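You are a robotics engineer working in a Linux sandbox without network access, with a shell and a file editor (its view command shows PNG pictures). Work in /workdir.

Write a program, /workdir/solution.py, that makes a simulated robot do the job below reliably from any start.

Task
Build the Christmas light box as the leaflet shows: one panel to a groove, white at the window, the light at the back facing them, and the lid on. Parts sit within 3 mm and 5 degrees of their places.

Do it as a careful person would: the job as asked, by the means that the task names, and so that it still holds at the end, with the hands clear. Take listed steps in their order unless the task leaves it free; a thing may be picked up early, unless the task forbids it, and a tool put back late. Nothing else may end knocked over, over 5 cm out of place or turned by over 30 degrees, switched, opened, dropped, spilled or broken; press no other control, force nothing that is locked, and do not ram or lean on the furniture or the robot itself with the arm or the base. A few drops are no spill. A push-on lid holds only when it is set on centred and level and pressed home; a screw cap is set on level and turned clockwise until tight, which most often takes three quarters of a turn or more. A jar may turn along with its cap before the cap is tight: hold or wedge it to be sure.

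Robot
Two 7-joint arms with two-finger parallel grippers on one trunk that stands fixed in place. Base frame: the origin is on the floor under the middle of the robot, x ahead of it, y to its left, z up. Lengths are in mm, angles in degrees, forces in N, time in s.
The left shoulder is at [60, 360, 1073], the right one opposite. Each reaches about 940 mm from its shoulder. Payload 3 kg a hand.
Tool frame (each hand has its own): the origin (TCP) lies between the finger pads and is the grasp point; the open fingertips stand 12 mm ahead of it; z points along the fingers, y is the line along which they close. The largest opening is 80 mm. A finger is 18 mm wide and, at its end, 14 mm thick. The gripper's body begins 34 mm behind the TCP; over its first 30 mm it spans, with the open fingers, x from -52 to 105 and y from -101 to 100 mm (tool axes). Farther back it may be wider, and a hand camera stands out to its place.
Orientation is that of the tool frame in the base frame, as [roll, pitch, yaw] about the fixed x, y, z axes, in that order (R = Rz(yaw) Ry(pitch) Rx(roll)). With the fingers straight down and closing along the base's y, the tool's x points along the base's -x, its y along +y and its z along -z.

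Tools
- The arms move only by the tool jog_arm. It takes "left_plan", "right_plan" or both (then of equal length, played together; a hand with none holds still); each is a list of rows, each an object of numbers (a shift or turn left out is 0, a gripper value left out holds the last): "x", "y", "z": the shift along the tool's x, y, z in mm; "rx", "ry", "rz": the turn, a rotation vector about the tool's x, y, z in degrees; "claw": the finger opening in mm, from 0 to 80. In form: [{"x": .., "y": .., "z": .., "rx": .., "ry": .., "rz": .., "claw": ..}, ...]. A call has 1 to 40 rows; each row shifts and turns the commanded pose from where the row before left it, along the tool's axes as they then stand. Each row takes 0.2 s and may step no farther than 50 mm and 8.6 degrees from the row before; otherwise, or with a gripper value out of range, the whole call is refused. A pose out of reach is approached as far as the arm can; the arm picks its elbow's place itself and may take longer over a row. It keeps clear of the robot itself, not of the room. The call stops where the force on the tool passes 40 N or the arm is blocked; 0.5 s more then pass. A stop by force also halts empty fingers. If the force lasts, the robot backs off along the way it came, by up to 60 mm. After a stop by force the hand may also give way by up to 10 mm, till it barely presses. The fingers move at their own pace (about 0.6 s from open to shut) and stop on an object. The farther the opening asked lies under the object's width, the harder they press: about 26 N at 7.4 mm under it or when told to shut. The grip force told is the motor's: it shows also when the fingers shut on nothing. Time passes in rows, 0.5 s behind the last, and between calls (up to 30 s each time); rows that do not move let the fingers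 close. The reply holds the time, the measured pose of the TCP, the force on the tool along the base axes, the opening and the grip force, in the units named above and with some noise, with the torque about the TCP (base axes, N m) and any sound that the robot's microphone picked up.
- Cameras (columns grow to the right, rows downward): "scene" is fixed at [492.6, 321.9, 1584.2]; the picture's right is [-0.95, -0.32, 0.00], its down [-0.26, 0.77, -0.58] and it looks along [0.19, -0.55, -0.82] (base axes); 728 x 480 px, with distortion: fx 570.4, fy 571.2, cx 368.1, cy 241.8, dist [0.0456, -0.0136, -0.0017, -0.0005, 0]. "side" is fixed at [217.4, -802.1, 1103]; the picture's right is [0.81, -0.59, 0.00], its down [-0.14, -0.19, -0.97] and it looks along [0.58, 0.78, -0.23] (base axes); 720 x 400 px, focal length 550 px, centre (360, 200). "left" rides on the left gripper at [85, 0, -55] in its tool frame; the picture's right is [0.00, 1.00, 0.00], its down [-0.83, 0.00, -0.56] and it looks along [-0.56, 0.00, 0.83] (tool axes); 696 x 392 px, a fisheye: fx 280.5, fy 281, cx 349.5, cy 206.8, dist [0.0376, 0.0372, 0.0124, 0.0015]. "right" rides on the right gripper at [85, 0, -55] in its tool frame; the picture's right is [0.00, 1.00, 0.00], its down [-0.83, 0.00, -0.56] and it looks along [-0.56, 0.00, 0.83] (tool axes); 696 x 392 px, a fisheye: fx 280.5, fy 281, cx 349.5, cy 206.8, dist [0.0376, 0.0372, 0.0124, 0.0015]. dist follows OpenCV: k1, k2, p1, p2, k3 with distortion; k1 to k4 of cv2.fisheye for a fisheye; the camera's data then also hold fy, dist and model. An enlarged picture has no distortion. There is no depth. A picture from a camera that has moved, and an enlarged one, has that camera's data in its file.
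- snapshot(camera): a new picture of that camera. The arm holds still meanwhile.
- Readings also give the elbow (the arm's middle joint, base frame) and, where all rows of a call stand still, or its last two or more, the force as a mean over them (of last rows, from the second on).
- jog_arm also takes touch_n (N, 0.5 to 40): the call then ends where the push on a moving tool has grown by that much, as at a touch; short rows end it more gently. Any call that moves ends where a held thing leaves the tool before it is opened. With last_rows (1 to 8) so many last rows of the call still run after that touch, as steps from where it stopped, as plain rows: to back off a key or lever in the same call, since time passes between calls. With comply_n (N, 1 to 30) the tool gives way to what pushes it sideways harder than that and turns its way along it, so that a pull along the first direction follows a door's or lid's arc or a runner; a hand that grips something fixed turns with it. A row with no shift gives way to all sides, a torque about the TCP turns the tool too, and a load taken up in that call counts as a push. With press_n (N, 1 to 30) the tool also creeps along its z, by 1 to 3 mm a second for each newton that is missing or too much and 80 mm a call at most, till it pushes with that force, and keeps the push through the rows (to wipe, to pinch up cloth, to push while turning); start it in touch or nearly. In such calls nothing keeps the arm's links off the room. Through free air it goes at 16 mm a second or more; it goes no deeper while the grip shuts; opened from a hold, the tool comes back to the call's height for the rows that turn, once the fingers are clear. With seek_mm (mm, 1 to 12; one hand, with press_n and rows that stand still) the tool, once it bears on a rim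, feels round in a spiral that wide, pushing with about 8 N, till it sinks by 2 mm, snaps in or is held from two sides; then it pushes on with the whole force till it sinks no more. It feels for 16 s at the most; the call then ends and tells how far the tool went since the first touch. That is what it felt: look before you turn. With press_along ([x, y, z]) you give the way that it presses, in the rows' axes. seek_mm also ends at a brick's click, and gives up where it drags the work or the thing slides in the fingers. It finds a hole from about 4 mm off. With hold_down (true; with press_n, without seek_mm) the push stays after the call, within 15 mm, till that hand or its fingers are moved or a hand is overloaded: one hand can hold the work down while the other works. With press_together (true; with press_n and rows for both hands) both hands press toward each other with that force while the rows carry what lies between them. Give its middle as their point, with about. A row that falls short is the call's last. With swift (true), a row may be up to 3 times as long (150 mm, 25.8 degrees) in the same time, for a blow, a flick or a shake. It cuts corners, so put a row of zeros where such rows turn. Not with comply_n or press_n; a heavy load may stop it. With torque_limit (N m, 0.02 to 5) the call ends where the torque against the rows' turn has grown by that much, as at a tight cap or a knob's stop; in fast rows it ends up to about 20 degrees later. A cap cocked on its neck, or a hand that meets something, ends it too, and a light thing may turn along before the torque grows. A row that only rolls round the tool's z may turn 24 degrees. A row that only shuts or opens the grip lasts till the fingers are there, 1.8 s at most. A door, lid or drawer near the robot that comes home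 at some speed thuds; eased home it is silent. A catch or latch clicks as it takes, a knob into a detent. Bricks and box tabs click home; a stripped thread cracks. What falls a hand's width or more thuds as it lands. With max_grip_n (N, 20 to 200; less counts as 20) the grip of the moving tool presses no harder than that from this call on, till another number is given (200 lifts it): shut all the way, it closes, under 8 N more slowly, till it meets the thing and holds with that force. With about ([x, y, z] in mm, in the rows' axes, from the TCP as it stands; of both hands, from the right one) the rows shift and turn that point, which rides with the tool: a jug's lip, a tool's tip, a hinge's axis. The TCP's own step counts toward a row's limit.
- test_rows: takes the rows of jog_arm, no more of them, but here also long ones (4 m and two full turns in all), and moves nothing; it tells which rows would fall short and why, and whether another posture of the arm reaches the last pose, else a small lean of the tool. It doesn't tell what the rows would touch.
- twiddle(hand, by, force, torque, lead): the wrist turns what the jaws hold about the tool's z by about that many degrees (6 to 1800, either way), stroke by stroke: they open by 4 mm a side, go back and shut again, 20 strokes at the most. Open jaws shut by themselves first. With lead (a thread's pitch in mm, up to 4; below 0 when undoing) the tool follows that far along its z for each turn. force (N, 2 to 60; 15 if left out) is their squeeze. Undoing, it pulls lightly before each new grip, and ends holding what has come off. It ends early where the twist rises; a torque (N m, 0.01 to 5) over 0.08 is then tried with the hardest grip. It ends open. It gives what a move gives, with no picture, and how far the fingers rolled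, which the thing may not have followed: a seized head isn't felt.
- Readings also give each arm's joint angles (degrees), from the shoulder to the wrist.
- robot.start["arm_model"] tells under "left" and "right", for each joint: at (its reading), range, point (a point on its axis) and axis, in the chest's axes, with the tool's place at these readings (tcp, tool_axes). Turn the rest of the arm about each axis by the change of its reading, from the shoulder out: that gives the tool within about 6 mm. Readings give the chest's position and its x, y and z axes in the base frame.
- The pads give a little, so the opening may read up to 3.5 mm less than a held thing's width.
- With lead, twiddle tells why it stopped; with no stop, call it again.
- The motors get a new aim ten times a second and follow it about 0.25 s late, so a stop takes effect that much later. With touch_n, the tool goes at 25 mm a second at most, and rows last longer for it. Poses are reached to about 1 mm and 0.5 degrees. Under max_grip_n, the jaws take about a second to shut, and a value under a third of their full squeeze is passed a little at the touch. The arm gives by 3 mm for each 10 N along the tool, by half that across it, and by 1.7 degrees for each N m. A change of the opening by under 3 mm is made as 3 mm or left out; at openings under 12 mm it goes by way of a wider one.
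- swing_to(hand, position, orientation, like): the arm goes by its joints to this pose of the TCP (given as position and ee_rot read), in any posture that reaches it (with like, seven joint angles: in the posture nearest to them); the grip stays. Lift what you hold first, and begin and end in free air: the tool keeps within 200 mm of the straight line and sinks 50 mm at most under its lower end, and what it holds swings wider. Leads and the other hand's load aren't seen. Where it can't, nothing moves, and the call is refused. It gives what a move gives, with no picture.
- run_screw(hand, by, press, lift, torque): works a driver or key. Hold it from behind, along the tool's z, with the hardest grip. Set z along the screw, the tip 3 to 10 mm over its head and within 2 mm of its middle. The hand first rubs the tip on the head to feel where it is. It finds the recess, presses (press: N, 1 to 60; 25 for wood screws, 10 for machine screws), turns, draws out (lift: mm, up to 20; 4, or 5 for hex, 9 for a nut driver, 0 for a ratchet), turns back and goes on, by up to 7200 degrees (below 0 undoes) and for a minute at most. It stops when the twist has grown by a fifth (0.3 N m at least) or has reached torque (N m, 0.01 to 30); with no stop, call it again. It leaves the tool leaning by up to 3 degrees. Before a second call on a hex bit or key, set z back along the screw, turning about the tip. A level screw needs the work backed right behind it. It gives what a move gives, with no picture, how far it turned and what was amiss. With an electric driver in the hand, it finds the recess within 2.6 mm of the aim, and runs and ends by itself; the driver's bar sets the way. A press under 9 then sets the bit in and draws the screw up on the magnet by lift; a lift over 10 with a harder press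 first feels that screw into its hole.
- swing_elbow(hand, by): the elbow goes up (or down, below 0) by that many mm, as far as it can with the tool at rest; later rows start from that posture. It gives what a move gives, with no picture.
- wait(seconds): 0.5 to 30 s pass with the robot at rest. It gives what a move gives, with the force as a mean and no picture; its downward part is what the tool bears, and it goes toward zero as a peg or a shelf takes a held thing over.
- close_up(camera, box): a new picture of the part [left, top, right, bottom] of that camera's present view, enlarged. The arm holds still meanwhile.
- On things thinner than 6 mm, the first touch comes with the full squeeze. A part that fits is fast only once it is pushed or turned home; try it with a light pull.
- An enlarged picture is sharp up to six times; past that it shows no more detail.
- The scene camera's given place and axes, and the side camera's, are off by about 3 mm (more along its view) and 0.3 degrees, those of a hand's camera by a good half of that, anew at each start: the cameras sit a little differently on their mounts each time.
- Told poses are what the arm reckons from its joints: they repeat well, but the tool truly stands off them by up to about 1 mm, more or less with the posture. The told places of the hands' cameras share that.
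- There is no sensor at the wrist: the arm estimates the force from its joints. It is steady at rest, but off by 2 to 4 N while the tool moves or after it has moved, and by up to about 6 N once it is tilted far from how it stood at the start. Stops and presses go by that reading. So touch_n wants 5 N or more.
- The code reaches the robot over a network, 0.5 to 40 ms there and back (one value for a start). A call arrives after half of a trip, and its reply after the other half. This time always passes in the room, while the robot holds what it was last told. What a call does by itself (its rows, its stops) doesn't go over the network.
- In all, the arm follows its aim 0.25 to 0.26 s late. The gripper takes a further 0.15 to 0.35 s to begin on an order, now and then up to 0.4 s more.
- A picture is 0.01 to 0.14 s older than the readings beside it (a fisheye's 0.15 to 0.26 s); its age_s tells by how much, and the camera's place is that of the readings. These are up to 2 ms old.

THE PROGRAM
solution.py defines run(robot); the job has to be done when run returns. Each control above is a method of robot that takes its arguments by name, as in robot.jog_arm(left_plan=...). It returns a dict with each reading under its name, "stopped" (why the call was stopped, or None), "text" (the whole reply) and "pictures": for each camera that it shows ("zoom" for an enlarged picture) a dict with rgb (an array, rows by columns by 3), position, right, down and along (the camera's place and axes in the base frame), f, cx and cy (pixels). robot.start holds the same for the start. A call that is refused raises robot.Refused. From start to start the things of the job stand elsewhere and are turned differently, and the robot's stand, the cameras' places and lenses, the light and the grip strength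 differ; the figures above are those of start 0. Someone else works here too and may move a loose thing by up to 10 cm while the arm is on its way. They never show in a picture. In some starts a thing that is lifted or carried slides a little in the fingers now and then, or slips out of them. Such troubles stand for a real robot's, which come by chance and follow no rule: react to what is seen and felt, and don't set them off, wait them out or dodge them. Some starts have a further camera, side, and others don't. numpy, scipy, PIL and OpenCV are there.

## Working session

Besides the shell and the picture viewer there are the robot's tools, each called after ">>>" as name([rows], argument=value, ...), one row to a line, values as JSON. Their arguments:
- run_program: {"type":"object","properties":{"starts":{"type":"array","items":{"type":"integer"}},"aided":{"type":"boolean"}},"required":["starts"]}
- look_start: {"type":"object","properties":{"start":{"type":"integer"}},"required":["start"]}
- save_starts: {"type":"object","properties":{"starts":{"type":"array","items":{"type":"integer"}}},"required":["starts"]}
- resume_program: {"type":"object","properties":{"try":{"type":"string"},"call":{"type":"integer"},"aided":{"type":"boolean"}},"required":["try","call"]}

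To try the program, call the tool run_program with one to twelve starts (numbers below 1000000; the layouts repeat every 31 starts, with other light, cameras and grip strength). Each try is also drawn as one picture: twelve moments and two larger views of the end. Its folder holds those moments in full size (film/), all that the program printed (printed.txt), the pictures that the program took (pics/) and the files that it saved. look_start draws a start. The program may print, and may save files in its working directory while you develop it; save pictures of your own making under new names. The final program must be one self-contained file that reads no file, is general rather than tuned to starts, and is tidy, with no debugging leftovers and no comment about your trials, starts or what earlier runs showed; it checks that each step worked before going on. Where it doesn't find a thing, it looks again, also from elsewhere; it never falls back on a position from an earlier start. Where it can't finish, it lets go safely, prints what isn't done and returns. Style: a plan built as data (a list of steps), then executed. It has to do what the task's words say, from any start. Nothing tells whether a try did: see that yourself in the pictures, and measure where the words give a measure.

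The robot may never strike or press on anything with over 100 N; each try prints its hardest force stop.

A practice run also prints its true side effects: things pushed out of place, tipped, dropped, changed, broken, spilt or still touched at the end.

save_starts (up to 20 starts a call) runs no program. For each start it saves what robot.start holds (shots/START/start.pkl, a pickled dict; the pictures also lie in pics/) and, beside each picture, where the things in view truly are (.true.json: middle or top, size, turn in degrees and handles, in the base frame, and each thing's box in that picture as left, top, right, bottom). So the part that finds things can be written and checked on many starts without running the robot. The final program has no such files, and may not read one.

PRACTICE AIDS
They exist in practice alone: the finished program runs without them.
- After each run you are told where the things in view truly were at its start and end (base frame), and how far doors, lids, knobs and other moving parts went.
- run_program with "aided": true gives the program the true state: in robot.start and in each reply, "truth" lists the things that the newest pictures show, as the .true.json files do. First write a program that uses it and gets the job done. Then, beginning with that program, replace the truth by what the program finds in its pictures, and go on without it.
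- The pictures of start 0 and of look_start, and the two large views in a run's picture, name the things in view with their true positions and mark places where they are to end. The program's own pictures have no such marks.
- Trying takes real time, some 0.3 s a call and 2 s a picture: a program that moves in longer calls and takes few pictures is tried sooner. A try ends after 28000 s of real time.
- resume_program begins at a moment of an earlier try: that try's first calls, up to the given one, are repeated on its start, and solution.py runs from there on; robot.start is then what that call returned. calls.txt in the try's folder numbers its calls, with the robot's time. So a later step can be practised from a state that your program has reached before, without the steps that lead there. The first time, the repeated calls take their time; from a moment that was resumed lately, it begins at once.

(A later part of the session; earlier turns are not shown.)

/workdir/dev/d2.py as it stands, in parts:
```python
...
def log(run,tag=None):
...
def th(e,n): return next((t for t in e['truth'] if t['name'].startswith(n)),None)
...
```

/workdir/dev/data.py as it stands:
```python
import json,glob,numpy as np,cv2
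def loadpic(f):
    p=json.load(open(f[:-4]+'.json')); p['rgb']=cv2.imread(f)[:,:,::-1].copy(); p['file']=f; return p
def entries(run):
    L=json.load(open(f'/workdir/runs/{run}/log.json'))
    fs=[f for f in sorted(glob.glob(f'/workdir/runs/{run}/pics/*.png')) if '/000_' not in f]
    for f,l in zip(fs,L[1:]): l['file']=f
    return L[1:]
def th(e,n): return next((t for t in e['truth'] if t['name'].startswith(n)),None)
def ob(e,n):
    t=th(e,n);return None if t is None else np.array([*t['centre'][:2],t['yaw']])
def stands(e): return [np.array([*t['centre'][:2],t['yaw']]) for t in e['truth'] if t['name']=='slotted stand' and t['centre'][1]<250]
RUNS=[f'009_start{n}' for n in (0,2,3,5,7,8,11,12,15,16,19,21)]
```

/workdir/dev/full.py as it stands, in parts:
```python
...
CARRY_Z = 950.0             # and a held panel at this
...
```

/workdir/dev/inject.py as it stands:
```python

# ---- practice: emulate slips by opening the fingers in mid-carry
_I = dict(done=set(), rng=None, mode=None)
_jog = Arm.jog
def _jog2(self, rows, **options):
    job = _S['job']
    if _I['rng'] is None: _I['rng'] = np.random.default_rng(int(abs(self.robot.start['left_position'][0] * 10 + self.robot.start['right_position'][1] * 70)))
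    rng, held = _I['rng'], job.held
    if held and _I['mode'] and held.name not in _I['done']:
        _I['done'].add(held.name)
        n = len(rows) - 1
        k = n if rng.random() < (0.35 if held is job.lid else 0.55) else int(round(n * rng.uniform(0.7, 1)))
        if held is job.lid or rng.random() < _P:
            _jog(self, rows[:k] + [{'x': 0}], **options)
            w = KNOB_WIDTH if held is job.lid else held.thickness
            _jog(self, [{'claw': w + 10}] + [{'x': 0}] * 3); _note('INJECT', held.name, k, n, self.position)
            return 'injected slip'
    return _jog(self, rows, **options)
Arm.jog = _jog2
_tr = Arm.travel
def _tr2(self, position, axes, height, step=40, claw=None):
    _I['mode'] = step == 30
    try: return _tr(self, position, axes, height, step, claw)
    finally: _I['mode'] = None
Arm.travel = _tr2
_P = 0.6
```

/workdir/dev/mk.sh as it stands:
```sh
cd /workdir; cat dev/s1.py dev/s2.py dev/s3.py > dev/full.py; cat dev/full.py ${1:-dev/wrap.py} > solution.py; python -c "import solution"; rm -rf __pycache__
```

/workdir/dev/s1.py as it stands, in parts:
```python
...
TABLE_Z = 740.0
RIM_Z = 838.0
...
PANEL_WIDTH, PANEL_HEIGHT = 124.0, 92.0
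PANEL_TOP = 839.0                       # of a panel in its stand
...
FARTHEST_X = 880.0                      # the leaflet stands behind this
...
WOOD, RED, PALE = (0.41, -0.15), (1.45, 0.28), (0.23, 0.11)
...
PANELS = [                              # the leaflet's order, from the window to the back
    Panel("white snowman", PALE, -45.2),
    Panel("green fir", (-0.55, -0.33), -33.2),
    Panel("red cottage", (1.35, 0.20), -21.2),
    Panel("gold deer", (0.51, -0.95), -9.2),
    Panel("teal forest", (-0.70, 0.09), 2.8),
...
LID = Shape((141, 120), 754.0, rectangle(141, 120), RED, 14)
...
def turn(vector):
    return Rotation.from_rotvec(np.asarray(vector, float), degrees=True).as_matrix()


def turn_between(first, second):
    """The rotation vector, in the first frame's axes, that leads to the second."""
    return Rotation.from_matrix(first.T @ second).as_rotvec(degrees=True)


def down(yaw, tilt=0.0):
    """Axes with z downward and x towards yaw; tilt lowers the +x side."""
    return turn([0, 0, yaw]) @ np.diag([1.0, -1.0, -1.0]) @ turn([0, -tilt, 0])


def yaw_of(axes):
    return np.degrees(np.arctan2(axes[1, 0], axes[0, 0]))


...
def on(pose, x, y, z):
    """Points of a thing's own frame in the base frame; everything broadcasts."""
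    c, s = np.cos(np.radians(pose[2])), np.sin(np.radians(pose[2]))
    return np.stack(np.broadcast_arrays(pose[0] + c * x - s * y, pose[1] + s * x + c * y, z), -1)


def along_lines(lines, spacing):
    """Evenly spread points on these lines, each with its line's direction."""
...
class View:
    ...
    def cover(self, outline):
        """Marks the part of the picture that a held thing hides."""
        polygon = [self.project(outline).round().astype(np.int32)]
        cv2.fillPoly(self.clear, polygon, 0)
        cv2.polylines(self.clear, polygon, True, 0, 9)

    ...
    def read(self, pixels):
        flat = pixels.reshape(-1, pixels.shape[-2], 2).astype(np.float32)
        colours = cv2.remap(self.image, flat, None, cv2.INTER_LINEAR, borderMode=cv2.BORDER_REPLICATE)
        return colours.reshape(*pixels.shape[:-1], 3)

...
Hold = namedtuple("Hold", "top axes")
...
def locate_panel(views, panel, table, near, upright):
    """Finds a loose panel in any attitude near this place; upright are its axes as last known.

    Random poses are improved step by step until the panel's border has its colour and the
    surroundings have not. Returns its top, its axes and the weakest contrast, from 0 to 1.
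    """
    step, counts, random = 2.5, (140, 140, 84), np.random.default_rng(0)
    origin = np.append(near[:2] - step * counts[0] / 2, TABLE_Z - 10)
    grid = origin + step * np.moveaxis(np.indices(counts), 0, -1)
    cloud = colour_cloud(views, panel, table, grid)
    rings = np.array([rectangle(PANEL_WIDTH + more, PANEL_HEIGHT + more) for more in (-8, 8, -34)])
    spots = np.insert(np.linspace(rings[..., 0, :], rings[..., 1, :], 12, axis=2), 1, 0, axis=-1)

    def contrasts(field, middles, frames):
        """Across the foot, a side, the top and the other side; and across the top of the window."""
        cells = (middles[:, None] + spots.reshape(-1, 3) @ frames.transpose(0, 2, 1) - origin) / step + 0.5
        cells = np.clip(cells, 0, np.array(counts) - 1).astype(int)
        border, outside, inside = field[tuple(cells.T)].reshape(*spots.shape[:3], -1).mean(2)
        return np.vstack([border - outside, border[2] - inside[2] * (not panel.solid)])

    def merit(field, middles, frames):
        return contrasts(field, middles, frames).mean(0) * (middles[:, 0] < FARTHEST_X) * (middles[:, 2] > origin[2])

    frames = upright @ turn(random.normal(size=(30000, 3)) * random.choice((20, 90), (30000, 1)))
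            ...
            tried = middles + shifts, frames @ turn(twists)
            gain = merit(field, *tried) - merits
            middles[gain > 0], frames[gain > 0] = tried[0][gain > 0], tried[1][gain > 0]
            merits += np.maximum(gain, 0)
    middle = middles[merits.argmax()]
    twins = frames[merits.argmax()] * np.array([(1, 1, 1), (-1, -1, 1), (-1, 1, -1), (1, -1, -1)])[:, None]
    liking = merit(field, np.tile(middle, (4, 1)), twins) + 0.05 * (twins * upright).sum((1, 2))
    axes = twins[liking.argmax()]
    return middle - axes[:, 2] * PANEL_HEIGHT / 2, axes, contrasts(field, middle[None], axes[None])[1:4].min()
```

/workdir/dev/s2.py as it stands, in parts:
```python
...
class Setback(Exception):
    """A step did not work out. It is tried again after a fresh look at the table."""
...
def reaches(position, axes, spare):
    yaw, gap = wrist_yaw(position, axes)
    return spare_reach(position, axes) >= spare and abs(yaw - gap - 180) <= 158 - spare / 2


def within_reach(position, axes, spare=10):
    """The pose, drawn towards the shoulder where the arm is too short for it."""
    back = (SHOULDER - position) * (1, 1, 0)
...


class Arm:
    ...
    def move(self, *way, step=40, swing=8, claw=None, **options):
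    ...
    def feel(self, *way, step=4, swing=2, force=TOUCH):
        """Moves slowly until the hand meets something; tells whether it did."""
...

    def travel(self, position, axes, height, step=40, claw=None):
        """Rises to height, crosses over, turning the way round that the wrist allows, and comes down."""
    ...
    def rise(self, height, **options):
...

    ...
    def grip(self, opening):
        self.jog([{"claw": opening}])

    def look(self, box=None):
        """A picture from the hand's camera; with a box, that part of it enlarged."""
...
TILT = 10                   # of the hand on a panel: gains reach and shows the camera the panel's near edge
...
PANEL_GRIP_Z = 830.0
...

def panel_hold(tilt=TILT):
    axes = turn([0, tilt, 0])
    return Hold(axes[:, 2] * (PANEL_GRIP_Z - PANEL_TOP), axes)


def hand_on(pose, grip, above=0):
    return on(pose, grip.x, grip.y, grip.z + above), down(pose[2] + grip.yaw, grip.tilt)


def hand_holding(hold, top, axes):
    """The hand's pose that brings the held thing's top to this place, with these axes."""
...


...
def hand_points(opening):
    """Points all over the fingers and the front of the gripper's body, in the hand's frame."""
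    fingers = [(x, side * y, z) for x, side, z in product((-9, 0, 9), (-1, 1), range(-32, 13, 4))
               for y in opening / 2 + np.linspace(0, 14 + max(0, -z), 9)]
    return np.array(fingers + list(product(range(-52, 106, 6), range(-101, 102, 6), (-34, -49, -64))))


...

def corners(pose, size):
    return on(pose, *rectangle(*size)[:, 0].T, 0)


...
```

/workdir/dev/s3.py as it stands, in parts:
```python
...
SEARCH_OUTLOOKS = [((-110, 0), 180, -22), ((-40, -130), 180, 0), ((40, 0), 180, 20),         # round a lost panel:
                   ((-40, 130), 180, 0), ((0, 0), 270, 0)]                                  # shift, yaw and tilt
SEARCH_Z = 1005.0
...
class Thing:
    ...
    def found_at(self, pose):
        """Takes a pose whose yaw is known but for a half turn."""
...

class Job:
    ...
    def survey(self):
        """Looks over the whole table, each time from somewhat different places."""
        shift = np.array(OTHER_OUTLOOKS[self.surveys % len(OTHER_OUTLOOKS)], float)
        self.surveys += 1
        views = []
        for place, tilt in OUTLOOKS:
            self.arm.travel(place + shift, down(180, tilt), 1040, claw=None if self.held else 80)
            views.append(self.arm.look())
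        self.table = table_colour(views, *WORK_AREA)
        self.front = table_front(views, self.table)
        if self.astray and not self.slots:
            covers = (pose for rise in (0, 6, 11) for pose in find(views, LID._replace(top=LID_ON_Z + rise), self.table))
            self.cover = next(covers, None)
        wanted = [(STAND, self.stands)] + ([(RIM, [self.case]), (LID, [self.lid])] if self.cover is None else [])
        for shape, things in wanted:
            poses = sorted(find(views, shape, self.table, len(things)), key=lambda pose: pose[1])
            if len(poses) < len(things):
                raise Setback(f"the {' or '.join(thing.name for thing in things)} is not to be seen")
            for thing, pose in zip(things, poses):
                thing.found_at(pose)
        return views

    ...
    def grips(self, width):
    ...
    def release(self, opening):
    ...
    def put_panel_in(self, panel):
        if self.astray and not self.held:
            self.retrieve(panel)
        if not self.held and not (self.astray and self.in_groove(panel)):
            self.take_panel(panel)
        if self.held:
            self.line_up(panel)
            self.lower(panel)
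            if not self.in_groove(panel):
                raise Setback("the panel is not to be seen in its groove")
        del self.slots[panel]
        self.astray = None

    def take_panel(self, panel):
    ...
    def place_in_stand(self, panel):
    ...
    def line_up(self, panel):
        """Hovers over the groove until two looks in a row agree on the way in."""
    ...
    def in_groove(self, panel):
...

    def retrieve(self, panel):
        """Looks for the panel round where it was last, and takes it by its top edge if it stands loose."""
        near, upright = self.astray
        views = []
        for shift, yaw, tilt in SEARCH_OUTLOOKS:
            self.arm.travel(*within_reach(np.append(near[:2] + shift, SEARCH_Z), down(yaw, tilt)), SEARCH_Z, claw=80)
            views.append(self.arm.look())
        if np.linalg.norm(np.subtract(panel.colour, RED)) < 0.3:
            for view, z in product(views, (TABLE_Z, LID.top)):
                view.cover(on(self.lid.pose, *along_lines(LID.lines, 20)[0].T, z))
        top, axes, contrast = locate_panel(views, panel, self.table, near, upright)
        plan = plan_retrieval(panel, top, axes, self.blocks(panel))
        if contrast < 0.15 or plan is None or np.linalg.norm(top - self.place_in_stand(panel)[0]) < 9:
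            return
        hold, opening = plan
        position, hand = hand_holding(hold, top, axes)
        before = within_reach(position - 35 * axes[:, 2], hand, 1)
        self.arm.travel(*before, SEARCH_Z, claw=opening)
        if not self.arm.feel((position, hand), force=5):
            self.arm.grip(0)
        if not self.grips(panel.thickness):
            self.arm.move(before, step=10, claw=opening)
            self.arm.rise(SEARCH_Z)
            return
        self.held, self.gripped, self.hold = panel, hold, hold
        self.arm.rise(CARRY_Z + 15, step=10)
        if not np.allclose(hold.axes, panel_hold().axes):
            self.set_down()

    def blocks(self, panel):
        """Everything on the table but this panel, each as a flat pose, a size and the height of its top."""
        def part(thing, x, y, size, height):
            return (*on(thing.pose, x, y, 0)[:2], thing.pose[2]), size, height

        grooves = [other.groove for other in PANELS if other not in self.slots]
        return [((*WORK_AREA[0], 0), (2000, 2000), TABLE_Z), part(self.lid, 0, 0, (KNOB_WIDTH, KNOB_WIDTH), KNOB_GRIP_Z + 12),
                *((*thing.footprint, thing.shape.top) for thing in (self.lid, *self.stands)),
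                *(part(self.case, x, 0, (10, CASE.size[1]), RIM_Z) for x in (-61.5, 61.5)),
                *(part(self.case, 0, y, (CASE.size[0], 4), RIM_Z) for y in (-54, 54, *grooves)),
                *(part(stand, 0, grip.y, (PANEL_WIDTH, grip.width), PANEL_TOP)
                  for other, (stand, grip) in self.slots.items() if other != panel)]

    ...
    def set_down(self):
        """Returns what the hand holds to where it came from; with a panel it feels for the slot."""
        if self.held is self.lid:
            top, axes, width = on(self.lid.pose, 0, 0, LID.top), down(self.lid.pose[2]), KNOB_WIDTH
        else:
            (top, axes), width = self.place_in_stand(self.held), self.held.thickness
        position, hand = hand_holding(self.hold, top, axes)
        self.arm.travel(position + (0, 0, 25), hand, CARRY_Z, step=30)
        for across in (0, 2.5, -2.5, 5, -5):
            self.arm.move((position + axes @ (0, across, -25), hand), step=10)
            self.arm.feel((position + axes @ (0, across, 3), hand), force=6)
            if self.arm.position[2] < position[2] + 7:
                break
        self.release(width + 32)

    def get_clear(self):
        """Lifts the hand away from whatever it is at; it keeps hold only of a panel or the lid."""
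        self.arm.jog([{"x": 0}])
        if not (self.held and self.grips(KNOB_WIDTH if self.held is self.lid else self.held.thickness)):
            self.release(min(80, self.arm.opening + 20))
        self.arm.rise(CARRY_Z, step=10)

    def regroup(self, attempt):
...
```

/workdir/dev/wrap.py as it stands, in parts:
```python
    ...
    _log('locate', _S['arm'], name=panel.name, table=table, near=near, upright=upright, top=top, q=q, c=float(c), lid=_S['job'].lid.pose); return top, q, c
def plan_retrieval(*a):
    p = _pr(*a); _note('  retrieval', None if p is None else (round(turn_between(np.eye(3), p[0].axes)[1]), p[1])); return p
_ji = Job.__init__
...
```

```bash
cd /workdir/dev; python - <<'E'
s=open('s1.py').read()
s=s.replace('''Returns its top, its axes and the weakest contrast, from 0 to 1.''','''Returns its top, its axes and how clearly it shows, from 0 to 1;
    its foot and one side may be hidden.''')
s=s.replace('''axes[None])[1:4].min()''','''axes[None])[1:, 0])[1]''').replace('''axes, contrasts(field, middle[None]''','''axes, np.sort(contrasts(field, middle[None]''')
s=s.replace('''        return contrasts(field, middles, frames).mean(0) * (middles[:, 0] < FARTHEST_X) * (middles[:, 2] > origin[2])
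''','''        likely = (np.linalg.norm((middles - near)[:, :2], axis=1) < 130) & (middles[:, 2] > origin[2])
        return contrasts(field, middles, frames).mean(0) * likely * (middles[:, 0] < FARTHEST_X)
''')
open('s1.py','w').write(s)

s=open('s2.py').read()
s=s.replace('''def panel_hold(tilt=TILT):
    axes = turn([0, tilt, 0])
    return Hold(axes[:, 2] * (PANEL_GRIP_Z - PANEL_TOP), axes)
''','''def panel_hold(along=0, tilt=TILT):
    """The hold on a panel's top edge, so far along from its middle."""
    axes = turn([0, tilt, 0])
    return Hold(axes @ (-along, 0, PANEL_GRIP_Z - PANEL_TOP), axes)
''')
a=s.index('def plan_retrieval('); b=s.index('def corners(')
s=s[:a]+'''def plan_retrieval(panel, loose, slot, blocks):
    """A hold and an opening with which the hand can take a loose panel and stand it in its slot; or None.

    loose and slot are the panel's top and axes in the two places. The hand keeps off the
    blocks, each a flat pose, a size and the height of its top.
    """
    def free(position, axes, opening):
        points = position + hand_points(opening) @ axes.T
        hits = [(np.abs((points - (*pose[:2], 0)) @ down(pose[2]))[:, :2] < np.add(size, 4) / 2).all(1)
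                & (points[:, 2] < height + 2) for pose, size, height in blocks]
        return axes[2, 2] < -0.5 and reaches(position, axes, 4) and not np.any(hits)

    for room, hold in product((26, 12), RETRIEVAL_HOLDS):
        if all(free(*hand_holding(hold, *place), panel.thickness + room) for place in (loose, slot)):
            return hold, panel.thickness + room
    return None


'''+s[b:]
s=s.replace('''def hand_on(pose, grip, above=0):''','''RETRIEVAL_HOLDS = [panel_hold(), panel_hold(0, -10), *(panel_hold(along, along) for along in (30, -30, 50, -50))]


def hand_on(pose, grip, above=0):''')
s=s.replace('(-34, -49, -64)','range(-34, -95, -20)')
open('s2.py','w').write(s)

s=open('s3.py').read()
s=s.replace('''            if len(poses) < len(things):
                raise Setback(f"the {' or '.join(thing.name for thing in things)} is not to be seen")
            for thing, pose in zip(things, poses):
                thing.found_at(pose)
''','''            if len(poses) == len(things):
                for thing, pose in zip(things, poses):
                    thing.found_at(pose)
            elif things[0].pose is None:        # a fallen panel may hide a thing; the close look before each use tells
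                raise Setback(f"the {' or '.join(thing.name for thing in things)} is not to be seen")
''')
s=s.replace('''        if self.astray and not self.held:
            self.retrieve(panel)
        if not self.held and not (self.astray and self.in_groove(panel)):
            self.take_panel(panel)
        if self.held:
            self.line_up(panel)
''','''        if not (self.astray and not self.held and self.recover(panel)):
            if not self.held:
                self.take_panel(panel)
            self.line_up(panel)
''')
a=s.index('    def retrieve(self, panel):'); b=s.index('    def blocks(')
s=s[:a]+'''    def recover(self, panel):
        """Looks for the panel round where it was last and takes it if it stands loose; tells whether it is in its groove."""
        near, upright = self.astray
        views = []
        for shift, yaw, tilt in SEARCH_OUTLOOKS:
            self.arm.travel(*within_reach(np.append(near[:2] + shift, SEARCH_Z), down(yaw, tilt)), SEARCH_Z, claw=80)
            views.append(self.arm.look())
        if np.linalg.norm(np.subtract(panel.colour, RED)) < 0.3:
            for view, z in product(views, (TABLE_Z, LID.top)):
                view.cover(on(self.lid.pose, *along_lines(LID.lines, 20)[0].T, z))
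        top, axes, clarity = locate_panel(views, panel, self.table, near, upright)
        if clarity < 0.25:
            return self.in_groove(panel)
        slot = self.place_in_stand(panel)
        plan = np.linalg.norm(top - slot[0]) > 12 and plan_retrieval(panel, (top, axes), slot, self.blocks(panel))
        if plan:
            self.retrieve(panel, top, axes, *plan)
        return False

    def retrieve(self, panel, top, axes, hold, opening):
        """Takes the loose panel; unless it has the usual hold, it stands the panel in its slot."""
        position, hand = hand_holding(hold, top, axes)
        before = within_reach(position - 35 * hand[:, 2], hand, 1)
        self.arm.travel(*before, SEARCH_Z, claw=opening)
        if not self.arm.feel((position, hand), force=5):
            self.arm.grip(0)
        if self.grips(panel.thickness):
            self.held, self.gripped, self.hold = panel, hold, hold
        else:
            self.arm.move(before, step=10, claw=opening)
        self.arm.rise(SEARCH_Z - 15, step=10)
        if self.held and hold is not RETRIEVAL_HOLDS[0]:
            self.set_down()

'''+s[b:]
open('s3.py','w').write(s)
s=open('wrap.py').read()
s=s.replace("(round(turn_between(np.eye(3), p[0].axes)[1]), p[1])","(round(-(p[0].top @ p[0].axes)[0]), round(turn_between(np.eye(3), p[0].axes)[1]), p[1])")
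open('wrap.py','w').write(s)
E
cat wrap.py inject.py > /tmp/w.py; sh mk.sh /tmp/w.py; grep -n "INJECT" ../runs/016_start{93,98,102,103}/notes.txt; sed -n 128,136p ../runs/016_start93/calls.txt | cut -c1-150
```

```text
../runs/016_start93/notes.txt:13: 31    48 INJECT white snowman 12 12 [ 783.4 -129.   945. ]
../runs/016_start93/notes.txt:21: 66   100 INJECT green fir 8 10 [ 783.  -160.8  950.2]
../runs/016_start93/notes.txt:36:134   203 INJECT red cottage 9 13 [ 742.4 -198.9  949.5]
../runs/016_start98/notes.txt:16: 42    65 INJECT white snowman 18 26 [734.4 -81.8 950.3]
../runs/016_start102/notes.txt:21: 48    65 INJECT green fir 10 10 [ 764.5 -172.3  941.5]
../runs/016_start102/notes.txt:36:116   169 INJECT red cottage 11 11 [ 776.1 -172.5  940.6]
../runs/016_start102/notes.txt:63:212   307 INJECT teal forest 11 11 [ 799.7 -172.9  940.7]
../runs/016_start102/notes.txt:82:271   383 INJECT blue sky 7 9 [ 816.3 -150.4  949.7]
../runs/016_start103/notes.txt:27: 66    86 INJECT green fir 8 10 [ 749.7 -186.4  949.8]
128 192.4 s snapshot
129 193.9 s jog_arm
130 195.6 s jog_arm
131 196.7 s jog_arm
132 198.4 s jog_arm
133 200.9 s jog_arm
134 202.6 s jog_arm
135 203.3 s jog_arm
136 204.5 s jog_arm
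```

>>> run_program(starts=[93,98,102,103,104,108], aided=true)

```text
start 93: the program ran to its end; ended at 506 s after 331 calls; force stops 0; side effects: none; picture: runs/017_start93/film.png
truly, at the start (base frame, mm): light box case middle [819.0, -153.0, 789.0], turned -130.0 degrees; white snowman panel middle [617.0, 60.0, 793.0], turned -100.0 degrees; green fir panel middle [713.0, -338.0, 793.0], turned -86.0 degrees; red cottage panel middle [582.0, -347.0, 793.0], turned -86.0 degrees; gold deer panel middle [747.0, 38.0, 793.0], turned -100.0 degrees; teal forest panel middle [682.0, 49.0, 793.0], turned -100.0 degrees; purple mountain panel middle [648.0, -342.0, 793.0], turned -86.0 degrees; blue sky panel middle [812.0, 26.0, 793.0], turned -100.0 degrees; light panel middle [782.0, -333.0, 793.0], turned -86.0 degrees; red light box lid middle [631.0, -170.0, 757.0], turned -85.0 degrees; slotted stand middle [683.0, -340.0, 750.0], turned -86.0 degrees; low wall middle [707.0, 675.0, 774.0], turned -90.0 degrees
truly, at the end (base frame, mm): light box case middle [819.0, -153.0, 789.0], turned -130.0 degrees; white snowman panel middle [785.0, -125.0, 791.0], turned -130.0 degrees; green fir panel middle [794.0, -132.0, 791.0], turned -130.0 degrees; red cottage panel middle [655.0, -193.0, 755.0], turned -55.0 degrees; gold deer panel middle [705.0, 31.0, 793.0], turned -100.0 degrees; teal forest panel middle [641.0, 43.0, 793.0], turned -100.0 degrees; purple mountain panel middle [647.0, -342.0, 793.0], turned -86.0 degrees; blue sky panel middle [770.0, 19.0, 793.0], turned -100.0 degrees; light panel middle [781.0, -332.0, 793.0], turned -86.0 degrees; red light box lid middle [631.0, -170.0, 757.0], turned -85.0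 degrees; slotted stand middle [683.0, -339.0, 750.0], turned -86.0 degrees; low wall middle [707.0, 675.0, 774.0], turned -90.0 degrees
Setback while trying to put the white snowman panel in: injected slip.
Setback while trying to put the green fir panel in: injected slip.
Setback while trying to put the green fir panel in: the fingers closed to 0.0 mm, not on the 2.0 mm expected.
Setback while trying to put the red cottage panel in: injected slip.
Setback while trying to put the red cottage panel in: the fingers closed to 0.0 mm, not on the 2.0 mm expected.
Setback while trying to put the red cottage panel in: the fingers closed to 0.0 mm, not on the 2.0 mm expected.
Setback while trying to put the red cottage panel in: the fingers closed to 0.0 mm, not on the 2.0 mm expected.
Setback while trying to put the red cottage panel in: the fingers closed to 0.0 mm, not on the 2.0 mm expected.
Setback while trying to put the red cottage panel in: the fingers closed to 0.0 mm, not on the 2.0 mm expected.
Not done: put the red cottage panel in; put the gold deer panel in; put the teal forest panel in; put the purple mountain panel in; put the blue sky panel in; put the light panel in; put the lid on.

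start 98: the program ran to its end; ended at 313 s after 196 calls; force stops 0; side effects: none; picture: runs/017_start98/film.png
truly, at the start (base frame, mm): light box case middle [799.0, -141.0, 789.0], turned 85.0 degrees; white snowman panel middle [648.0, 50.0, 793.0], turned -87.0 degrees; green fir panel middle [711.0, -306.0, 793.0], turned -86.0 degrees; red cottage panel middle [579.0, -315.0, 793.0], turned -86.0 degrees; gold deer panel middle [780.0, 56.0, 793.0], turned -87.0 degrees; teal forest panel middle [714.0, 53.0, 793.0], turned -87.0 degrees; purple mountain panel middle [645.0, -310.0, 793.0], turned -86.0 degrees; blue sky panel middle [846.0, 59.0, 793.0], turned -87.0 degrees; light panel middle [779.0, -301.0, 793.0], turned -86.0 degrees; red light box lid middle [633.0, -123.0, 757.0], turned -90.0 degrees; slotted stand middle [680.0, -308.0, 750.0], turned -86.0 degrees; tiny present middle [610.0, 280.0, 754.0], turned -90.0 degrees; model lamp post middle [675.0, 280.0, 775.0], turned -90.0 degrees; gold tree middle [745.0, 280.0, 777.0], turned -90.0 degrees; slotted stand middle [750.0, 55.0, 750.0], turned -87.0 degrees; battery tea light middle [610.0, 350.0, 760.0], turned -90.0 degrees
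truly, at the end (base frame, mm): light box case middle [763.0, -146.0, 789.0], turned 100.0 degrees; white snowman panel middle [765.0, -58.0, 839.0], turned 133.0 degrees; green fir panel middle [711.0, -306.0, 793.0], turned -86.0 degrees; red cottage panel middle [579.0, -315.0, 793.0], turned -86.0 degrees; gold deer panel middle [686.0, 41.0, 793.0], turned -87.0 degrees; teal forest panel middle [620.0, 38.0, 793.0], turned -87.0 degrees; purple mountain panel middle [645.0, -310.0, 793.0], turned -86.0 degrees; blue sky panel middle [751.0, 44.0, 793.0], turned -87.0 degrees; light panel middle [779.0, -301.0, 793.0], turned -86.0 degrees; red light box lid middle [633.0, -123.0, 757.0], turned -90.0 degrees; slotted stand middle [680.0, -308.0, 750.0], turned -86.0 degrees; battery tea light middle [610.0, 350.0, 760.0], turned -90.0 degrees
Setback while trying to put the white snowman panel in: injected slip.
Setback while trying to put the white snowman panel in: the fingers closed to 0.0 mm, not on the 2.0 mm expected.
Setback while trying to put the white snowman panel in: the fingers closed to 0.0 mm, not on the 2.0 mm expected.
Setback while trying to put the white snowman panel in: the fingers closed to 0.0 mm, not on the 2.0 mm expected.
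Setback while trying to put the white snowman panel in: the fingers closed to 0.0 mm, not on the 2.0 mm expected.
Setback while trying to put the white snowman panel in: the fingers closed to 0.0 mm, not on the 2.0 mm expected.
Not done: put the white snowman panel in; put the green fir panel in; put the red cottage panel in; put the gold deer panel in; put the teal forest panel in; put the purple mountain panel in; put the blue sky panel in; put the light panel in; put the lid on.

start 102: the program ran to its end; ended at 309 s after 202 calls; force stops 0; side effects: none; picture: runs/017_start102/film.png
truly, at the start (base frame, mm): light box case middle [795.0, -169.0, 789.0], turned -89.0 degrees; white snowman panel middle [575.0, 3.0, 793.0], turned -93.0 degrees; green fir panel middle [722.0, -371.0, 793.0], turned -103.0 degrees; red cottage panel middle [593.0, -340.0, 793.0], turned -103.0 degrees; gold deer panel middle [707.0, -4.0, 793.0], turned -93.0 degrees; teal forest panel middle [641.0, 0.0, 793.0], turned -93.0 degrees; purple mountain panel middle [658.0, -356.0, 793.0], turned -103.0 degrees; blue sky panel middle [772.0, -7.0, 793.0], turned -93.0 degrees; light panel middle [788.0, -387.0, 793.0], turned -103.0 degrees; red light box lid middle [634.0, -173.0, 757.0], turned -93.0 degrees; slotted stand middle [676.0, -2.0, 750.0], turned -93.0 degrees; model lamp post middle [675.0, 230.0, 775.0], turned -90.0 degrees; gold tree middle [745.0, 230.0, 777.0], turned -90.0 degrees; tiny present middle [610.0, 230.0, 754.0], turned -90.0 degrees; red roof middle [840.0, 215.0, 774.0], turned -90.0 degrees; snowman figure middle [680.0, 305.0, 770.0], turned -90.0 degrees
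truly, at the end (base frame, mm): light box case middle [795.0, -169.0, 789.0], turned -89.0 degrees; white snowman panel middle [751.0, -170.0, 791.0], turned -89.0 degrees; green fir panel middle [691.0, -170.0, 755.0], turned -89.0 degrees; red cottage panel middle [593.0, -340.0, 793.0], turned -103.0 degrees; gold deer panel middle [707.0, -4.0, 793.0], turned -93.0 degrees; teal forest panel middle [641.0, 0.0, 793.0], turned -93.0 degrees; purple mountain panel middle [658.0, -356.0, 793.0], turned -103.0 degrees; blue sky panel middle [773.0, -7.0, 793.0], turned -93.0 degrees; light panel middle [788.0, -387.0, 793.0], turned -103.0 degrees; red light box lid middle [633.0, -173.0, 757.0], turned -93.0 degrees; slotted stand middle [692.0, -364.0, 750.0], turned -103.0 degrees; low wall middle [707.0, 675.0, 774.0], turned -90.0 degrees
Setback while trying to put the green fir panel in: injected slip.
Setback while trying to put the green fir panel in: the fingers closed to 0.0 mm, not on the 2.0 mm expected.
Setback while trying to put the green fir panel in: the fingers closed to 0.0 mm, not on the 2.0 mm expected.
Setback while trying to put the green fir panel in: the fingers closed to 0.0 mm, not on the 2.0 mm expected.
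Setback while trying to put the green fir panel in: the fingers closed to 0.0 mm, not on the 2.0 mm expected.
Setback while trying to put the green fir panel in: the fingers closed to 0.0 mm, not on the 2.0 mm expected.
Not done: put the green fir panel in; put the red cottage panel in; put the gold deer panel in; put the teal forest panel in; put the purple mountain panel in; put the blue sky panel in; put the light panel in; put the lid on.

start 103: the program ran to its end; ended at 708 s after 517 calls; force stops 0; side effects: none; picture: runs/017_start103/film.png
truly, at the start (base frame, mm): light box case middle [795.0, -157.0, 789.0], turned -84.0 degrees; white snowman panel middle [581.0, 23.0, 793.0], turned -90.0 degrees; green fir panel middle [709.0, -371.0, 793.0], turned -94.0 degrees; red cottage panel middle [577.0, -360.0, 793.0], turned -94.0 degrees; gold deer panel middle [713.0, 23.0, 793.0], turned -90.0 degrees; teal forest panel middle [647.0, 23.0, 793.0], turned -90.0 degrees; purple mountain panel middle [643.0, -365.0, 793.0], turned -94.0 degrees; blue sky panel middle [779.0, 24.0, 793.0], turned -90.0 degrees; light panel middle [777.0, -376.0, 793.0], turned -94.0 degrees; red light box lid middle [638.0, -179.0, 757.0], turned -97.0 degrees; tiny present middle [610.0, 230.0, 754.0], turned -90.0 degrees; slotted stand middle [683.0, 23.0, 750.0], turned -90.0 degrees; model lamp post middle [675.0, 230.0, 775.0], turned -90.0 degrees; battery tea light middle [610.0, 300.0, 760.0], turned -90.0 degrees; gold tree middle [745.0, 230.0, 777.0], turned -90.0 degrees; snowman figure middle [680.0, 305.0, 770.0], turned -90.0 degrees
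truly, at the end (base frame, mm): light box case middle [786.0, -155.0, 789.0], turned -88.0 degrees; white snowman panel middle [740.0, -156.0, 791.0], turned -88.0 degrees; green fir panel middle [753.0, -156.0, 791.0], turned -88.0 degrees; red cottage panel middle [765.0, -156.0, 791.0], turned -88.0 degrees; gold deer panel middle [777.0, -155.0, 791.0], turned -88.0 degrees; teal forest panel middle [789.0, -155.0, 791.0], turned -88.0 degrees; purple mountain panel middle [801.0, -155.0, 791.0], turned -88.0 degrees; blue sky panel middle [812.0, -154.0, 791.0], turned -88.0 degrees; light panel middle [829.0, -154.0, 791.0], turned -89.0 degrees; red light box lid middle [786.0, -156.0, 844.0], turned -88.0 degrees; slotted stand middle [678.0, -368.0, 750.0], turned -94.0 degrees; low wall middle [707.0, 675.0, 774.0], turned -90.0 degrees
Setback while trying to put the green fir panel in: injected slip.
Setback while trying to put the teal forest panel in: injected slip.
Setback while trying to put the purple mountain panel in: injected slip.
Setback while trying to put the light panel in: injected slip.
Setback while trying to put the light panel in: the fingers closed to 0.0 mm, not on the 10.0 mm expected.
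Setback while trying to put the light panel in: the fingers closed to 0.0 mm, not on the 10.0 mm expected.
Setback while trying to put the light panel in: the fingers closed to 0.0 mm, not on the 10.0 mm expected.
Setback while trying to put the lid on: injected slip.
Setback while trying to put the lid on: the lid lies askew on the case.
The light box is built.

start 104: the program ran to its end; ended at 747 s after 504 calls; force stops 0; side effects: none; picture: runs/017_start104/film.png
truly, at the start (base frame, mm): light box case middle [856.0, -229.0, 789.0], turned 91.0 degrees; white snowman panel middle [650.0, 20.0, 793.0], turned -98.0 degrees; green fir panel middle [763.0, -423.0, 793.0], turned -94.0 degrees; red cottage panel middle [632.0, -413.0, 793.0], turned -94.0 degrees; gold deer panel middle [781.0, 1.0, 793.0], turned -98.0 degrees; teal forest panel middle [716.0, 10.0, 793.0], turned -98.0 degrees; purple mountain panel middle [698.0, -418.0, 793.0], turned -94.0 degrees; blue sky panel middle [846.0, -9.0, 793.0], turned -98.0 degrees; light panel middle [832.0, -428.0, 793.0], turned -94.0 degrees; red light box lid middle [682.0, -244.0, 757.0], turned -77.0 degrees; slotted stand middle [751.0, 5.0, 750.0], turned -98.0 degrees; model lamp post middle [725.0, 180.0, 775.0], turned -90.0 degrees; tiny present middle [660.0, 180.0, 754.0], turned -90.0 degrees; slotted stand middle [733.0, -421.0, 750.0], turned -94.0 degrees; gold tree middle [795.0, 180.0, 777.0], turned -90.0 degrees; battery tea light middle [660.0, 250.0, 760.0], turned -90.0 degrees
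truly, at the end (base frame, mm): light box case middle [808.0, -242.0, 789.0], turned 109.0 degrees; white snowman panel middle [851.0, -227.0, 791.0], turned 109.0 degrees; green fir panel middle [840.0, -231.0, 791.0], turned 109.0 degrees; red cottage panel middle [828.0, -235.0, 791.0], turned 109.0 degrees; gold deer panel middle [817.0, -240.0, 791.0], turned 109.0 degrees; teal forest panel middle [805.0, -243.0, 791.0], turned 110.0 degrees; purple mountain panel middle [794.0, -247.0, 791.0], turned 109.0 degrees; blue sky panel middle [783.0, -251.0, 791.0], turned 109.0 degrees; light panel middle [889.0, -443.0, 756.0], turned -98.0 degrees; red light box lid middle [665.0, -251.0, 757.0], turned -76.0 degrees; slotted stand middle [733.0, -421.0, 750.0], turned -94.0 degrees
Setback while trying to put the white snowman panel in: injected slip.
Setback while trying to put the red cottage panel in: injected slip.
Setback while trying to put the purple mountain panel in: injected slip.
Setback while trying to put the blue sky panel in: injected slip.
Setback while trying to put the light panel in: injected slip.
Setback while trying to put the light panel in: the fingers closed to 0.0 mm, not on the 10.0 mm expected.
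Setback while trying to put the light panel in: the fingers closed to 0.0 mm, not on the 10.0 mm expected.
Setback while trying to put the light panel in: the fingers closed to 0.0 mm, not on the 10.0 mm expected.
Setback while trying to put the light panel in: the fingers closed to 0.0 mm, not on the 10.0 mm expected.
Setback while trying to put the light panel in: the fingers closed to 0.0 mm, not on the 10.0 mm expected.
Not done: put the light panel in; put the lid on.

start 108: the program ran to its end; ended at 330 s after 205 calls; force stops 0; side effects: none; picture: runs/017_start108/film.png
truly, at the start (base frame, mm): light box case middle [814.0, -151.0, 789.0], turned -49.0 degrees; white snowman panel middle [588.0, 66.0, 793.0], turned -97.0 degrees; green fir panel middle [745.0, -336.0, 793.0], turned -89.0 degrees; red cottage panel middle [613.0, -339.0, 793.0], turned -89.0 degrees; gold deer panel middle [719.0, 51.0, 793.0], turned -97.0 degrees; teal forest panel middle [654.0, 58.0, 793.0], turned -97.0 degrees; purple mountain panel middle [679.0, -338.0, 793.0], turned -89.0 degrees; blue sky panel middle [785.0, 43.0, 793.0], turned -97.0 degrees; light panel middle [813.0, -335.0, 793.0], turned -89.0 degrees; red light box lid middle [636.0, -130.0, 757.0], turned -86.0 degrees; slotted stand middle [689.0, 54.0, 750.0], turned -97.0 degrees; slotted stand middle [714.0, -337.0, 750.0], turned -89.0 degrees; tiny present middle [610.0, 230.0, 754.0], turned -90.0 degrees; model lamp post middle [675.0, 230.0, 775.0], turned -90.0 degrees; gold tree middle [745.0, 230.0, 777.0], turned -90.0 degrees; battery tea light middle [610.0, 300.0, 760.0], turned -90.0 degrees
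truly, at the end (base frame, mm): light box case middle [769.0, -153.0, 789.0], turned -69.0 degrees; white snowman panel middle [651.0, -132.0, 764.0], turned -84.0 degrees; green fir panel middle [745.0, -336.0, 793.0], turned -89.0 degrees; red cottage panel middle [613.0, -339.0, 793.0], turned -89.0 degrees; gold deer panel middle [697.0, 46.0, 793.0], turned -97.0 degrees; teal forest panel middle [632.0, 53.0, 793.0], turned -97.0 degrees; purple mountain panel middle [679.0, -338.0, 793.0], turned -89.0 degrees; blue sky panel middle [762.0, 38.0, 793.0], turned -97.0 degrees; light panel middle [813.0, -335.0, 793.0], turned -89.0 degrees; red light box lid middle [620.0, -132.0, 757.0], turned -85.0 degrees; slotted stand middle [714.0, -337.0, 750.0], turned -89.0 degrees; low wall middle [707.0, 675.0, 774.0], turned -90.0 degrees
Setback while trying to put the white snowman panel in: injected slip.
Setback while trying to put the white snowman panel in: the fingers closed to 0.0 mm, not on the 2.0 mm expected.
Setback while trying to put the white snowman panel in: the fingers closed to 0.0 mm, not on the 2.0 mm expected.
Setback while trying to put the white snowman panel in: the fingers closed to 0.0 mm, not on the 2.0 mm expected.
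Setback while trying to put the white snowman panel in: the fingers closed to 0.0 mm, not on the 2.0 mm expected.
Setback while trying to put the white snowman panel in: the fingers closed to 0.0 mm, not on the 2.0 mm expected.
Not done: put the white snowman panel in; put the green fir panel in; put the red cottage panel in; put the gold deer panel in; put the teal forest panel in; put the purple mountain panel in; put the blue sky panel in; put the light panel in; put the lid on.
```

```bash
cd /workdir/runs; for r in 017_*; do echo == $r; grep -E "INJECT|LOCATE|retrieval|STOP" $r/notes.txt | sed -E 's/stopped in row ([0-9]+) \(right hand\): (.{22}).*\[(.*)\] \[/row \1 \2 [\3] [/' | cut -c1-150 | awk '{k=$3 $4 $(NF-4) $(NF-3) $(NF-2) $NF; if ($3=="LOCATE") {skip=(c[k]++>=2)}; if (!skip || $3=="INJECT") print}' | head -24; done
```

```text
== 017_start102
 48    65 INJECT green fir 10 10 [ 765.2 -172.6  940.8]
 73   100   LOCATE green [ 735.3 -172.7  757.6] [-78.5  -0.4  -0.3] 0.61 err [ 2.7 -6.2  2.1] true [691.0, -170.0, 755.0] tilt 90
 73   100   retrieval None
103   148   LOCATE green [ 735.  -173.7  759. ] [-76.2  -0.6  -0.5] 0.55 err [ 3.7 -6.6  2.3] true [691.0, -170.0, 755.0] tilt 90
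103   148   retrieval None
== 017_start103
 66    86 INJECT green fir 8 10 [ 747.  -186.6  949. ]
 91   121   LOCATE green [ 745.6 -132.3  893.9] [-1.6 35.8  0.5] 0.45 err [-1.7  1.3 -0.7] true [747.0, -161.0, 857.0] tilt 37
 91   121   retrieval (0, 10, 28.0)
169   207 INJECT teal forest 9 11 [ 770.2 -140.3  950.4]
194   242   LOCATE teal  [ 769.3 -174.2  893.7] [ -0.6 -36.2  -0.2] 0.65 err [-1.3  1.5  1.5] true [770.0, -149.0, 857.0] tilt 35
194   242   retrieval (0, 10, 28.0)
224   283 INJECT purple mountain 11 12 [ 799.5 -158.9  950.4]
249   318   LOCATE purpl [ 804.2 -151.9  835.1] [-67.2   0.1   0.1] 0.05 err [-1.9 39.4 26. ] true [801.0, -154.0, 791.0] tilt 0
283   359 INJECT light 8 11 [ 817.5 -207.6  950.5]
308   393   LOCATE light [ 865.  -227.7 1008.8] [ 1.4 -1.6  0. ] 0.35 err [  60.4  -45.5 -108.4] true [822.0, -164.0, 855.0] tilt 47
308   393   retrieval None
338   440   LOCATE light [ 865.  -227.7 1012.8] [-0.3 -1.  -0. ] 0.35 err [  60.4  -43.  -113.1] true [822.0, -164.0, 855.0] tilt 47
338   440   retrieval None
448   604 INJECT lid 6 8 [ 756.5 -160.2  889.6]
== 017_start104
 51    82 INJECT white snowman 23 23 [ 846.7 -228.3  943.7]
 76   117   LOCATE white [ 840.4 -209.8  887.2] [  0.7 -38.4   0.2] 0.45 err [-1.   0.2  1.9] true [849.0, -235.0, 852.0] tilt 38
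 76   117   retrieval (0, 10, 28.0)
130   196 INJECT red cottage 23 23 [ 824.4 -234.2  942.7]
155   230   LOCATE red c [ 821.3 -226.2  912.6] [ -1.4 -10.6  -0.1] 0.62 err [-2.7  0.3  2.1] true [824.0, -231.0, 869.0] tilt 10
155   230   retrieval (0, 10, 28.0)
233   336 INJECT purple mountain 23 23 [ 790.7 -244.7  943.9]
258   369   LOCATE purpl [ 788.3 -236.4  911.3] [  0.1 -12.    0. ] 0.63 err [-3.1  0.2  3.4] true [790.0, -242.0, 869.0] tilt 11
258   369   retrieval (0, 10, 28.0)
288   417 INJECT blue sky 23 23 [ 779.8 -249.5  942.6]
313   451   LOCATE blue  [ 776.1 -238.2  910.8] [ -1.1 -13.2  -0.1] 0.65 err [-1.7  0.6  2.4] true [779.0, -246.0, 868.0] tilt 12
313   451   retrieval (0, 10, 28.0)
342   493 STOP row 4 the held thing left th [823.1, -406.3, 950.3] [-2.8, -1.0, -0.2] 0.00
343   494 INJECT light 23 23 [ 823.1 -407.   950. ]
368   528   LOCATE light [ 845.5 -443.6  782.5] [46.3 -8.5  3.6] 0.41 err [ 3.   9.8 -3.9] true [889.0, -443.0, 756.0] tilt 103
368   528   retrieval None
398   574   LOCATE light [ 844.2 -440.3  777. ] [48.8 -5.3  2.4] 0.39 err [ 0.8 13.6 -1.7] true [889.0, -443.0, 756.0] tilt 103
398   574   retrieval None
== 017_start108
 51    78 INJECT white snowman 9 13 [ 686.6 -108.7  949.6]
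 76   114   LOCATE white [ 608.4 -137.   778.6] [73.5 -0.1  0.1] 0.68 err [ 0.4 -1.8  0.7] true [651.0, -132.0, 764.0] tilt 72
 76   114   retrieval None
106   164   LOCATE white [ 608.4 -137.1  777.1] [72.9 -0.   0. ] 0.67 err [0.7 0.1 1.2] true [651.0, -132.0, 764.0] tilt 72
106   164   retrieval None
== 017_start93
 31    48 INJECT white snowman 12 12 [ 783.2 -129.2  945.1]
 56    82   LOCATE white [ 813.6 -236.7 1025.4] [-1.6 -1.5 -0. ] 0.09 err [  38.3 -100.9 -192.4] true [785.0, -124.0, 791.0] tilt 0
 66   101 INJECT green fir 8 10 [ 783.6 -161.2  949.9]
 91   135   LOCATE green [ 814.2 -123.2  891.7] [-1.4 38.9  0.5] 0.57 err [ 1.2 -1.5 -1.6] true [795.0, -145.0, 854.0] tilt 38
 91   135   retrieval (30, 30, 28.0)
 98   153 STOP row 5 the force on the tool  [719.4, -369.0, 844.9] [1.2, 0.0, -1.0] 2.00
100   156 STOP row 6 the force on the tool  [717.3, -369.5, 839.1] [1.3, 0.7, -0.7] 2.00
102   159 STOP row 5 the force on the tool  [722.3, -368.4, 845.8] [0.3, 0.3, 1.2] 2.00
104   161 STOP row 4 the force on the tool  [713.7, -368.4, 845.8] [-0.4, -0.4, 0.0] 2.00
106   164 STOP row 4 the force on the tool  [723.5, -368.5, 845.7] [0.2, -0.2, -0.5] 2.00
137   207   LOCATE green [ 722.1 -336.6  852.6] [ 1.2  0.1 -0. ] 0.44 err [ 1.8 -1.9 -0.6] true [721.0, -335.0, 806.0] tilt 0
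137   207   retrieval (0, 10, 28.0)
167   248 INJECT red cottage 9 13 [ 742.1 -197.7  951.1]
192   282   LOCATE red c [ 646.5 -254.   728.3] [ 99.  -45.3  88.6] 0.21 err [ 28.  -43.    2.7] true [655.0, -193.0, 755.0] tilt 90
224   332   LOCATE red c [ 647.3 -256.   737.4] [104.7 -38.6 100. ] 0.14 err [ 17.2 -39.7  -3.7] true [655.0, -193.0, 755.0] tilt 90
== 017_start98
 42    66 INJECT white snowman 18 26 [733.3 -85.  950.6]
 67   101   LOCATE white [798.  -28.1 841.6] [90.1 -1.5  1.5] 0.62 err [-0.2 -2.7  1.4] true [765.0, -58.0, 839.0] tilt 90
 67   101   retrieval None
 97   149   LOCATE white [798.1 -27.4 841.3] [89.3  0.1 -0.1] 0.64 err [-1.3 -1.8  0.9] true [765.0, -58.0, 839.0] tilt 90
 97   149   retrieval None
```

```bash
cd /workdir/dev; python - <<'E'
s=open('s1.py').read()
s=s.replace('''        likely = (np.linalg.norm((middles - near)[:, :2], axis=1) < 130) & (middles[:, 2] > origin[2])
        return contrasts(field, middles, frames).mean(0) * likely * (middles[:, 0] < FARTHEST_X)
''','''        likely = (np.linalg.norm((middles - near)[:, :2], axis=1) < 130) & (middles[:, 0] < FARTHEST_X)
        likely &= (middles[:, 2] > origin[2]) & (middles[:, 2] < RIM_Z + 0.6 * PANEL_HEIGHT)
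        return contrasts(field, middles, frames).mean(0) * likely
''')
open('s1.py','w').write(s)
s=open('s3.py').read()
a=s.index('        self.arm.travel(position + (0, 0, 25), hand, CARRY_Z, step=30)'); b=s.index('        self.release(width + 32)')
s=s[:a]+'''        self.arm.travel(position + (0, 0, 25), hand, CARRY_Z, step=30)

        def sink(across):
            self.arm.move((position + axes @ (0, across, -25), hand), step=10)
            self.arm.feel((position + axes @ (0, across, 3), hand), force=6)
            return self.arm.position[2] - position[2]

        short = {}
        for across in (0, 2.5, -2.5, 5, -5):
            short[across] = sink(across)
            if short[across] < 7:
                break
        else:
            sink(min(short, key=short.get))
'''+s[b:]
open('s3.py','w').write(s)
E
sh mk.sh; OMP_NUM_THREADS=1 python - <<'E'
import sys; sys.path.insert(0,'/workdir/dev')
from d2 import *
L=log('017_start103')
for e in L:
    if e['tag']=='locate' and e['name']=='light':
        V=[view(l) for l in L if l['tag']=='look' and l['call']<=e['call']][-5:]
        top,q,c=locate_panel(V,PANELS[-1],e['table'],np.array(e['near']),np.array(e['upright']))
        print(top+46*q[:,2]-th(e,'light panel')['centre'],turn_between(down(yaw_of(q)),q),yaw_of(q),c)
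E
```

```text
[ 54.4  54.6 -43.9] [-39.8 -46.1 -17.8] -32.29070961575051 0.21124600173728494
[-1.8 -0.2 -0.1] [ 0.1 45.6 -0.1] -95.18029544293046 0.35965518061555435
[ 2.4 -1.3  0.4] [ 6.2 46.6 -2.7] -98.52487941342191 0.3967833072280951
[ 2.6 -3.2  1.5] [10.2 46.1 -4.4] -103.23014300411405 0.38772409538161834
```

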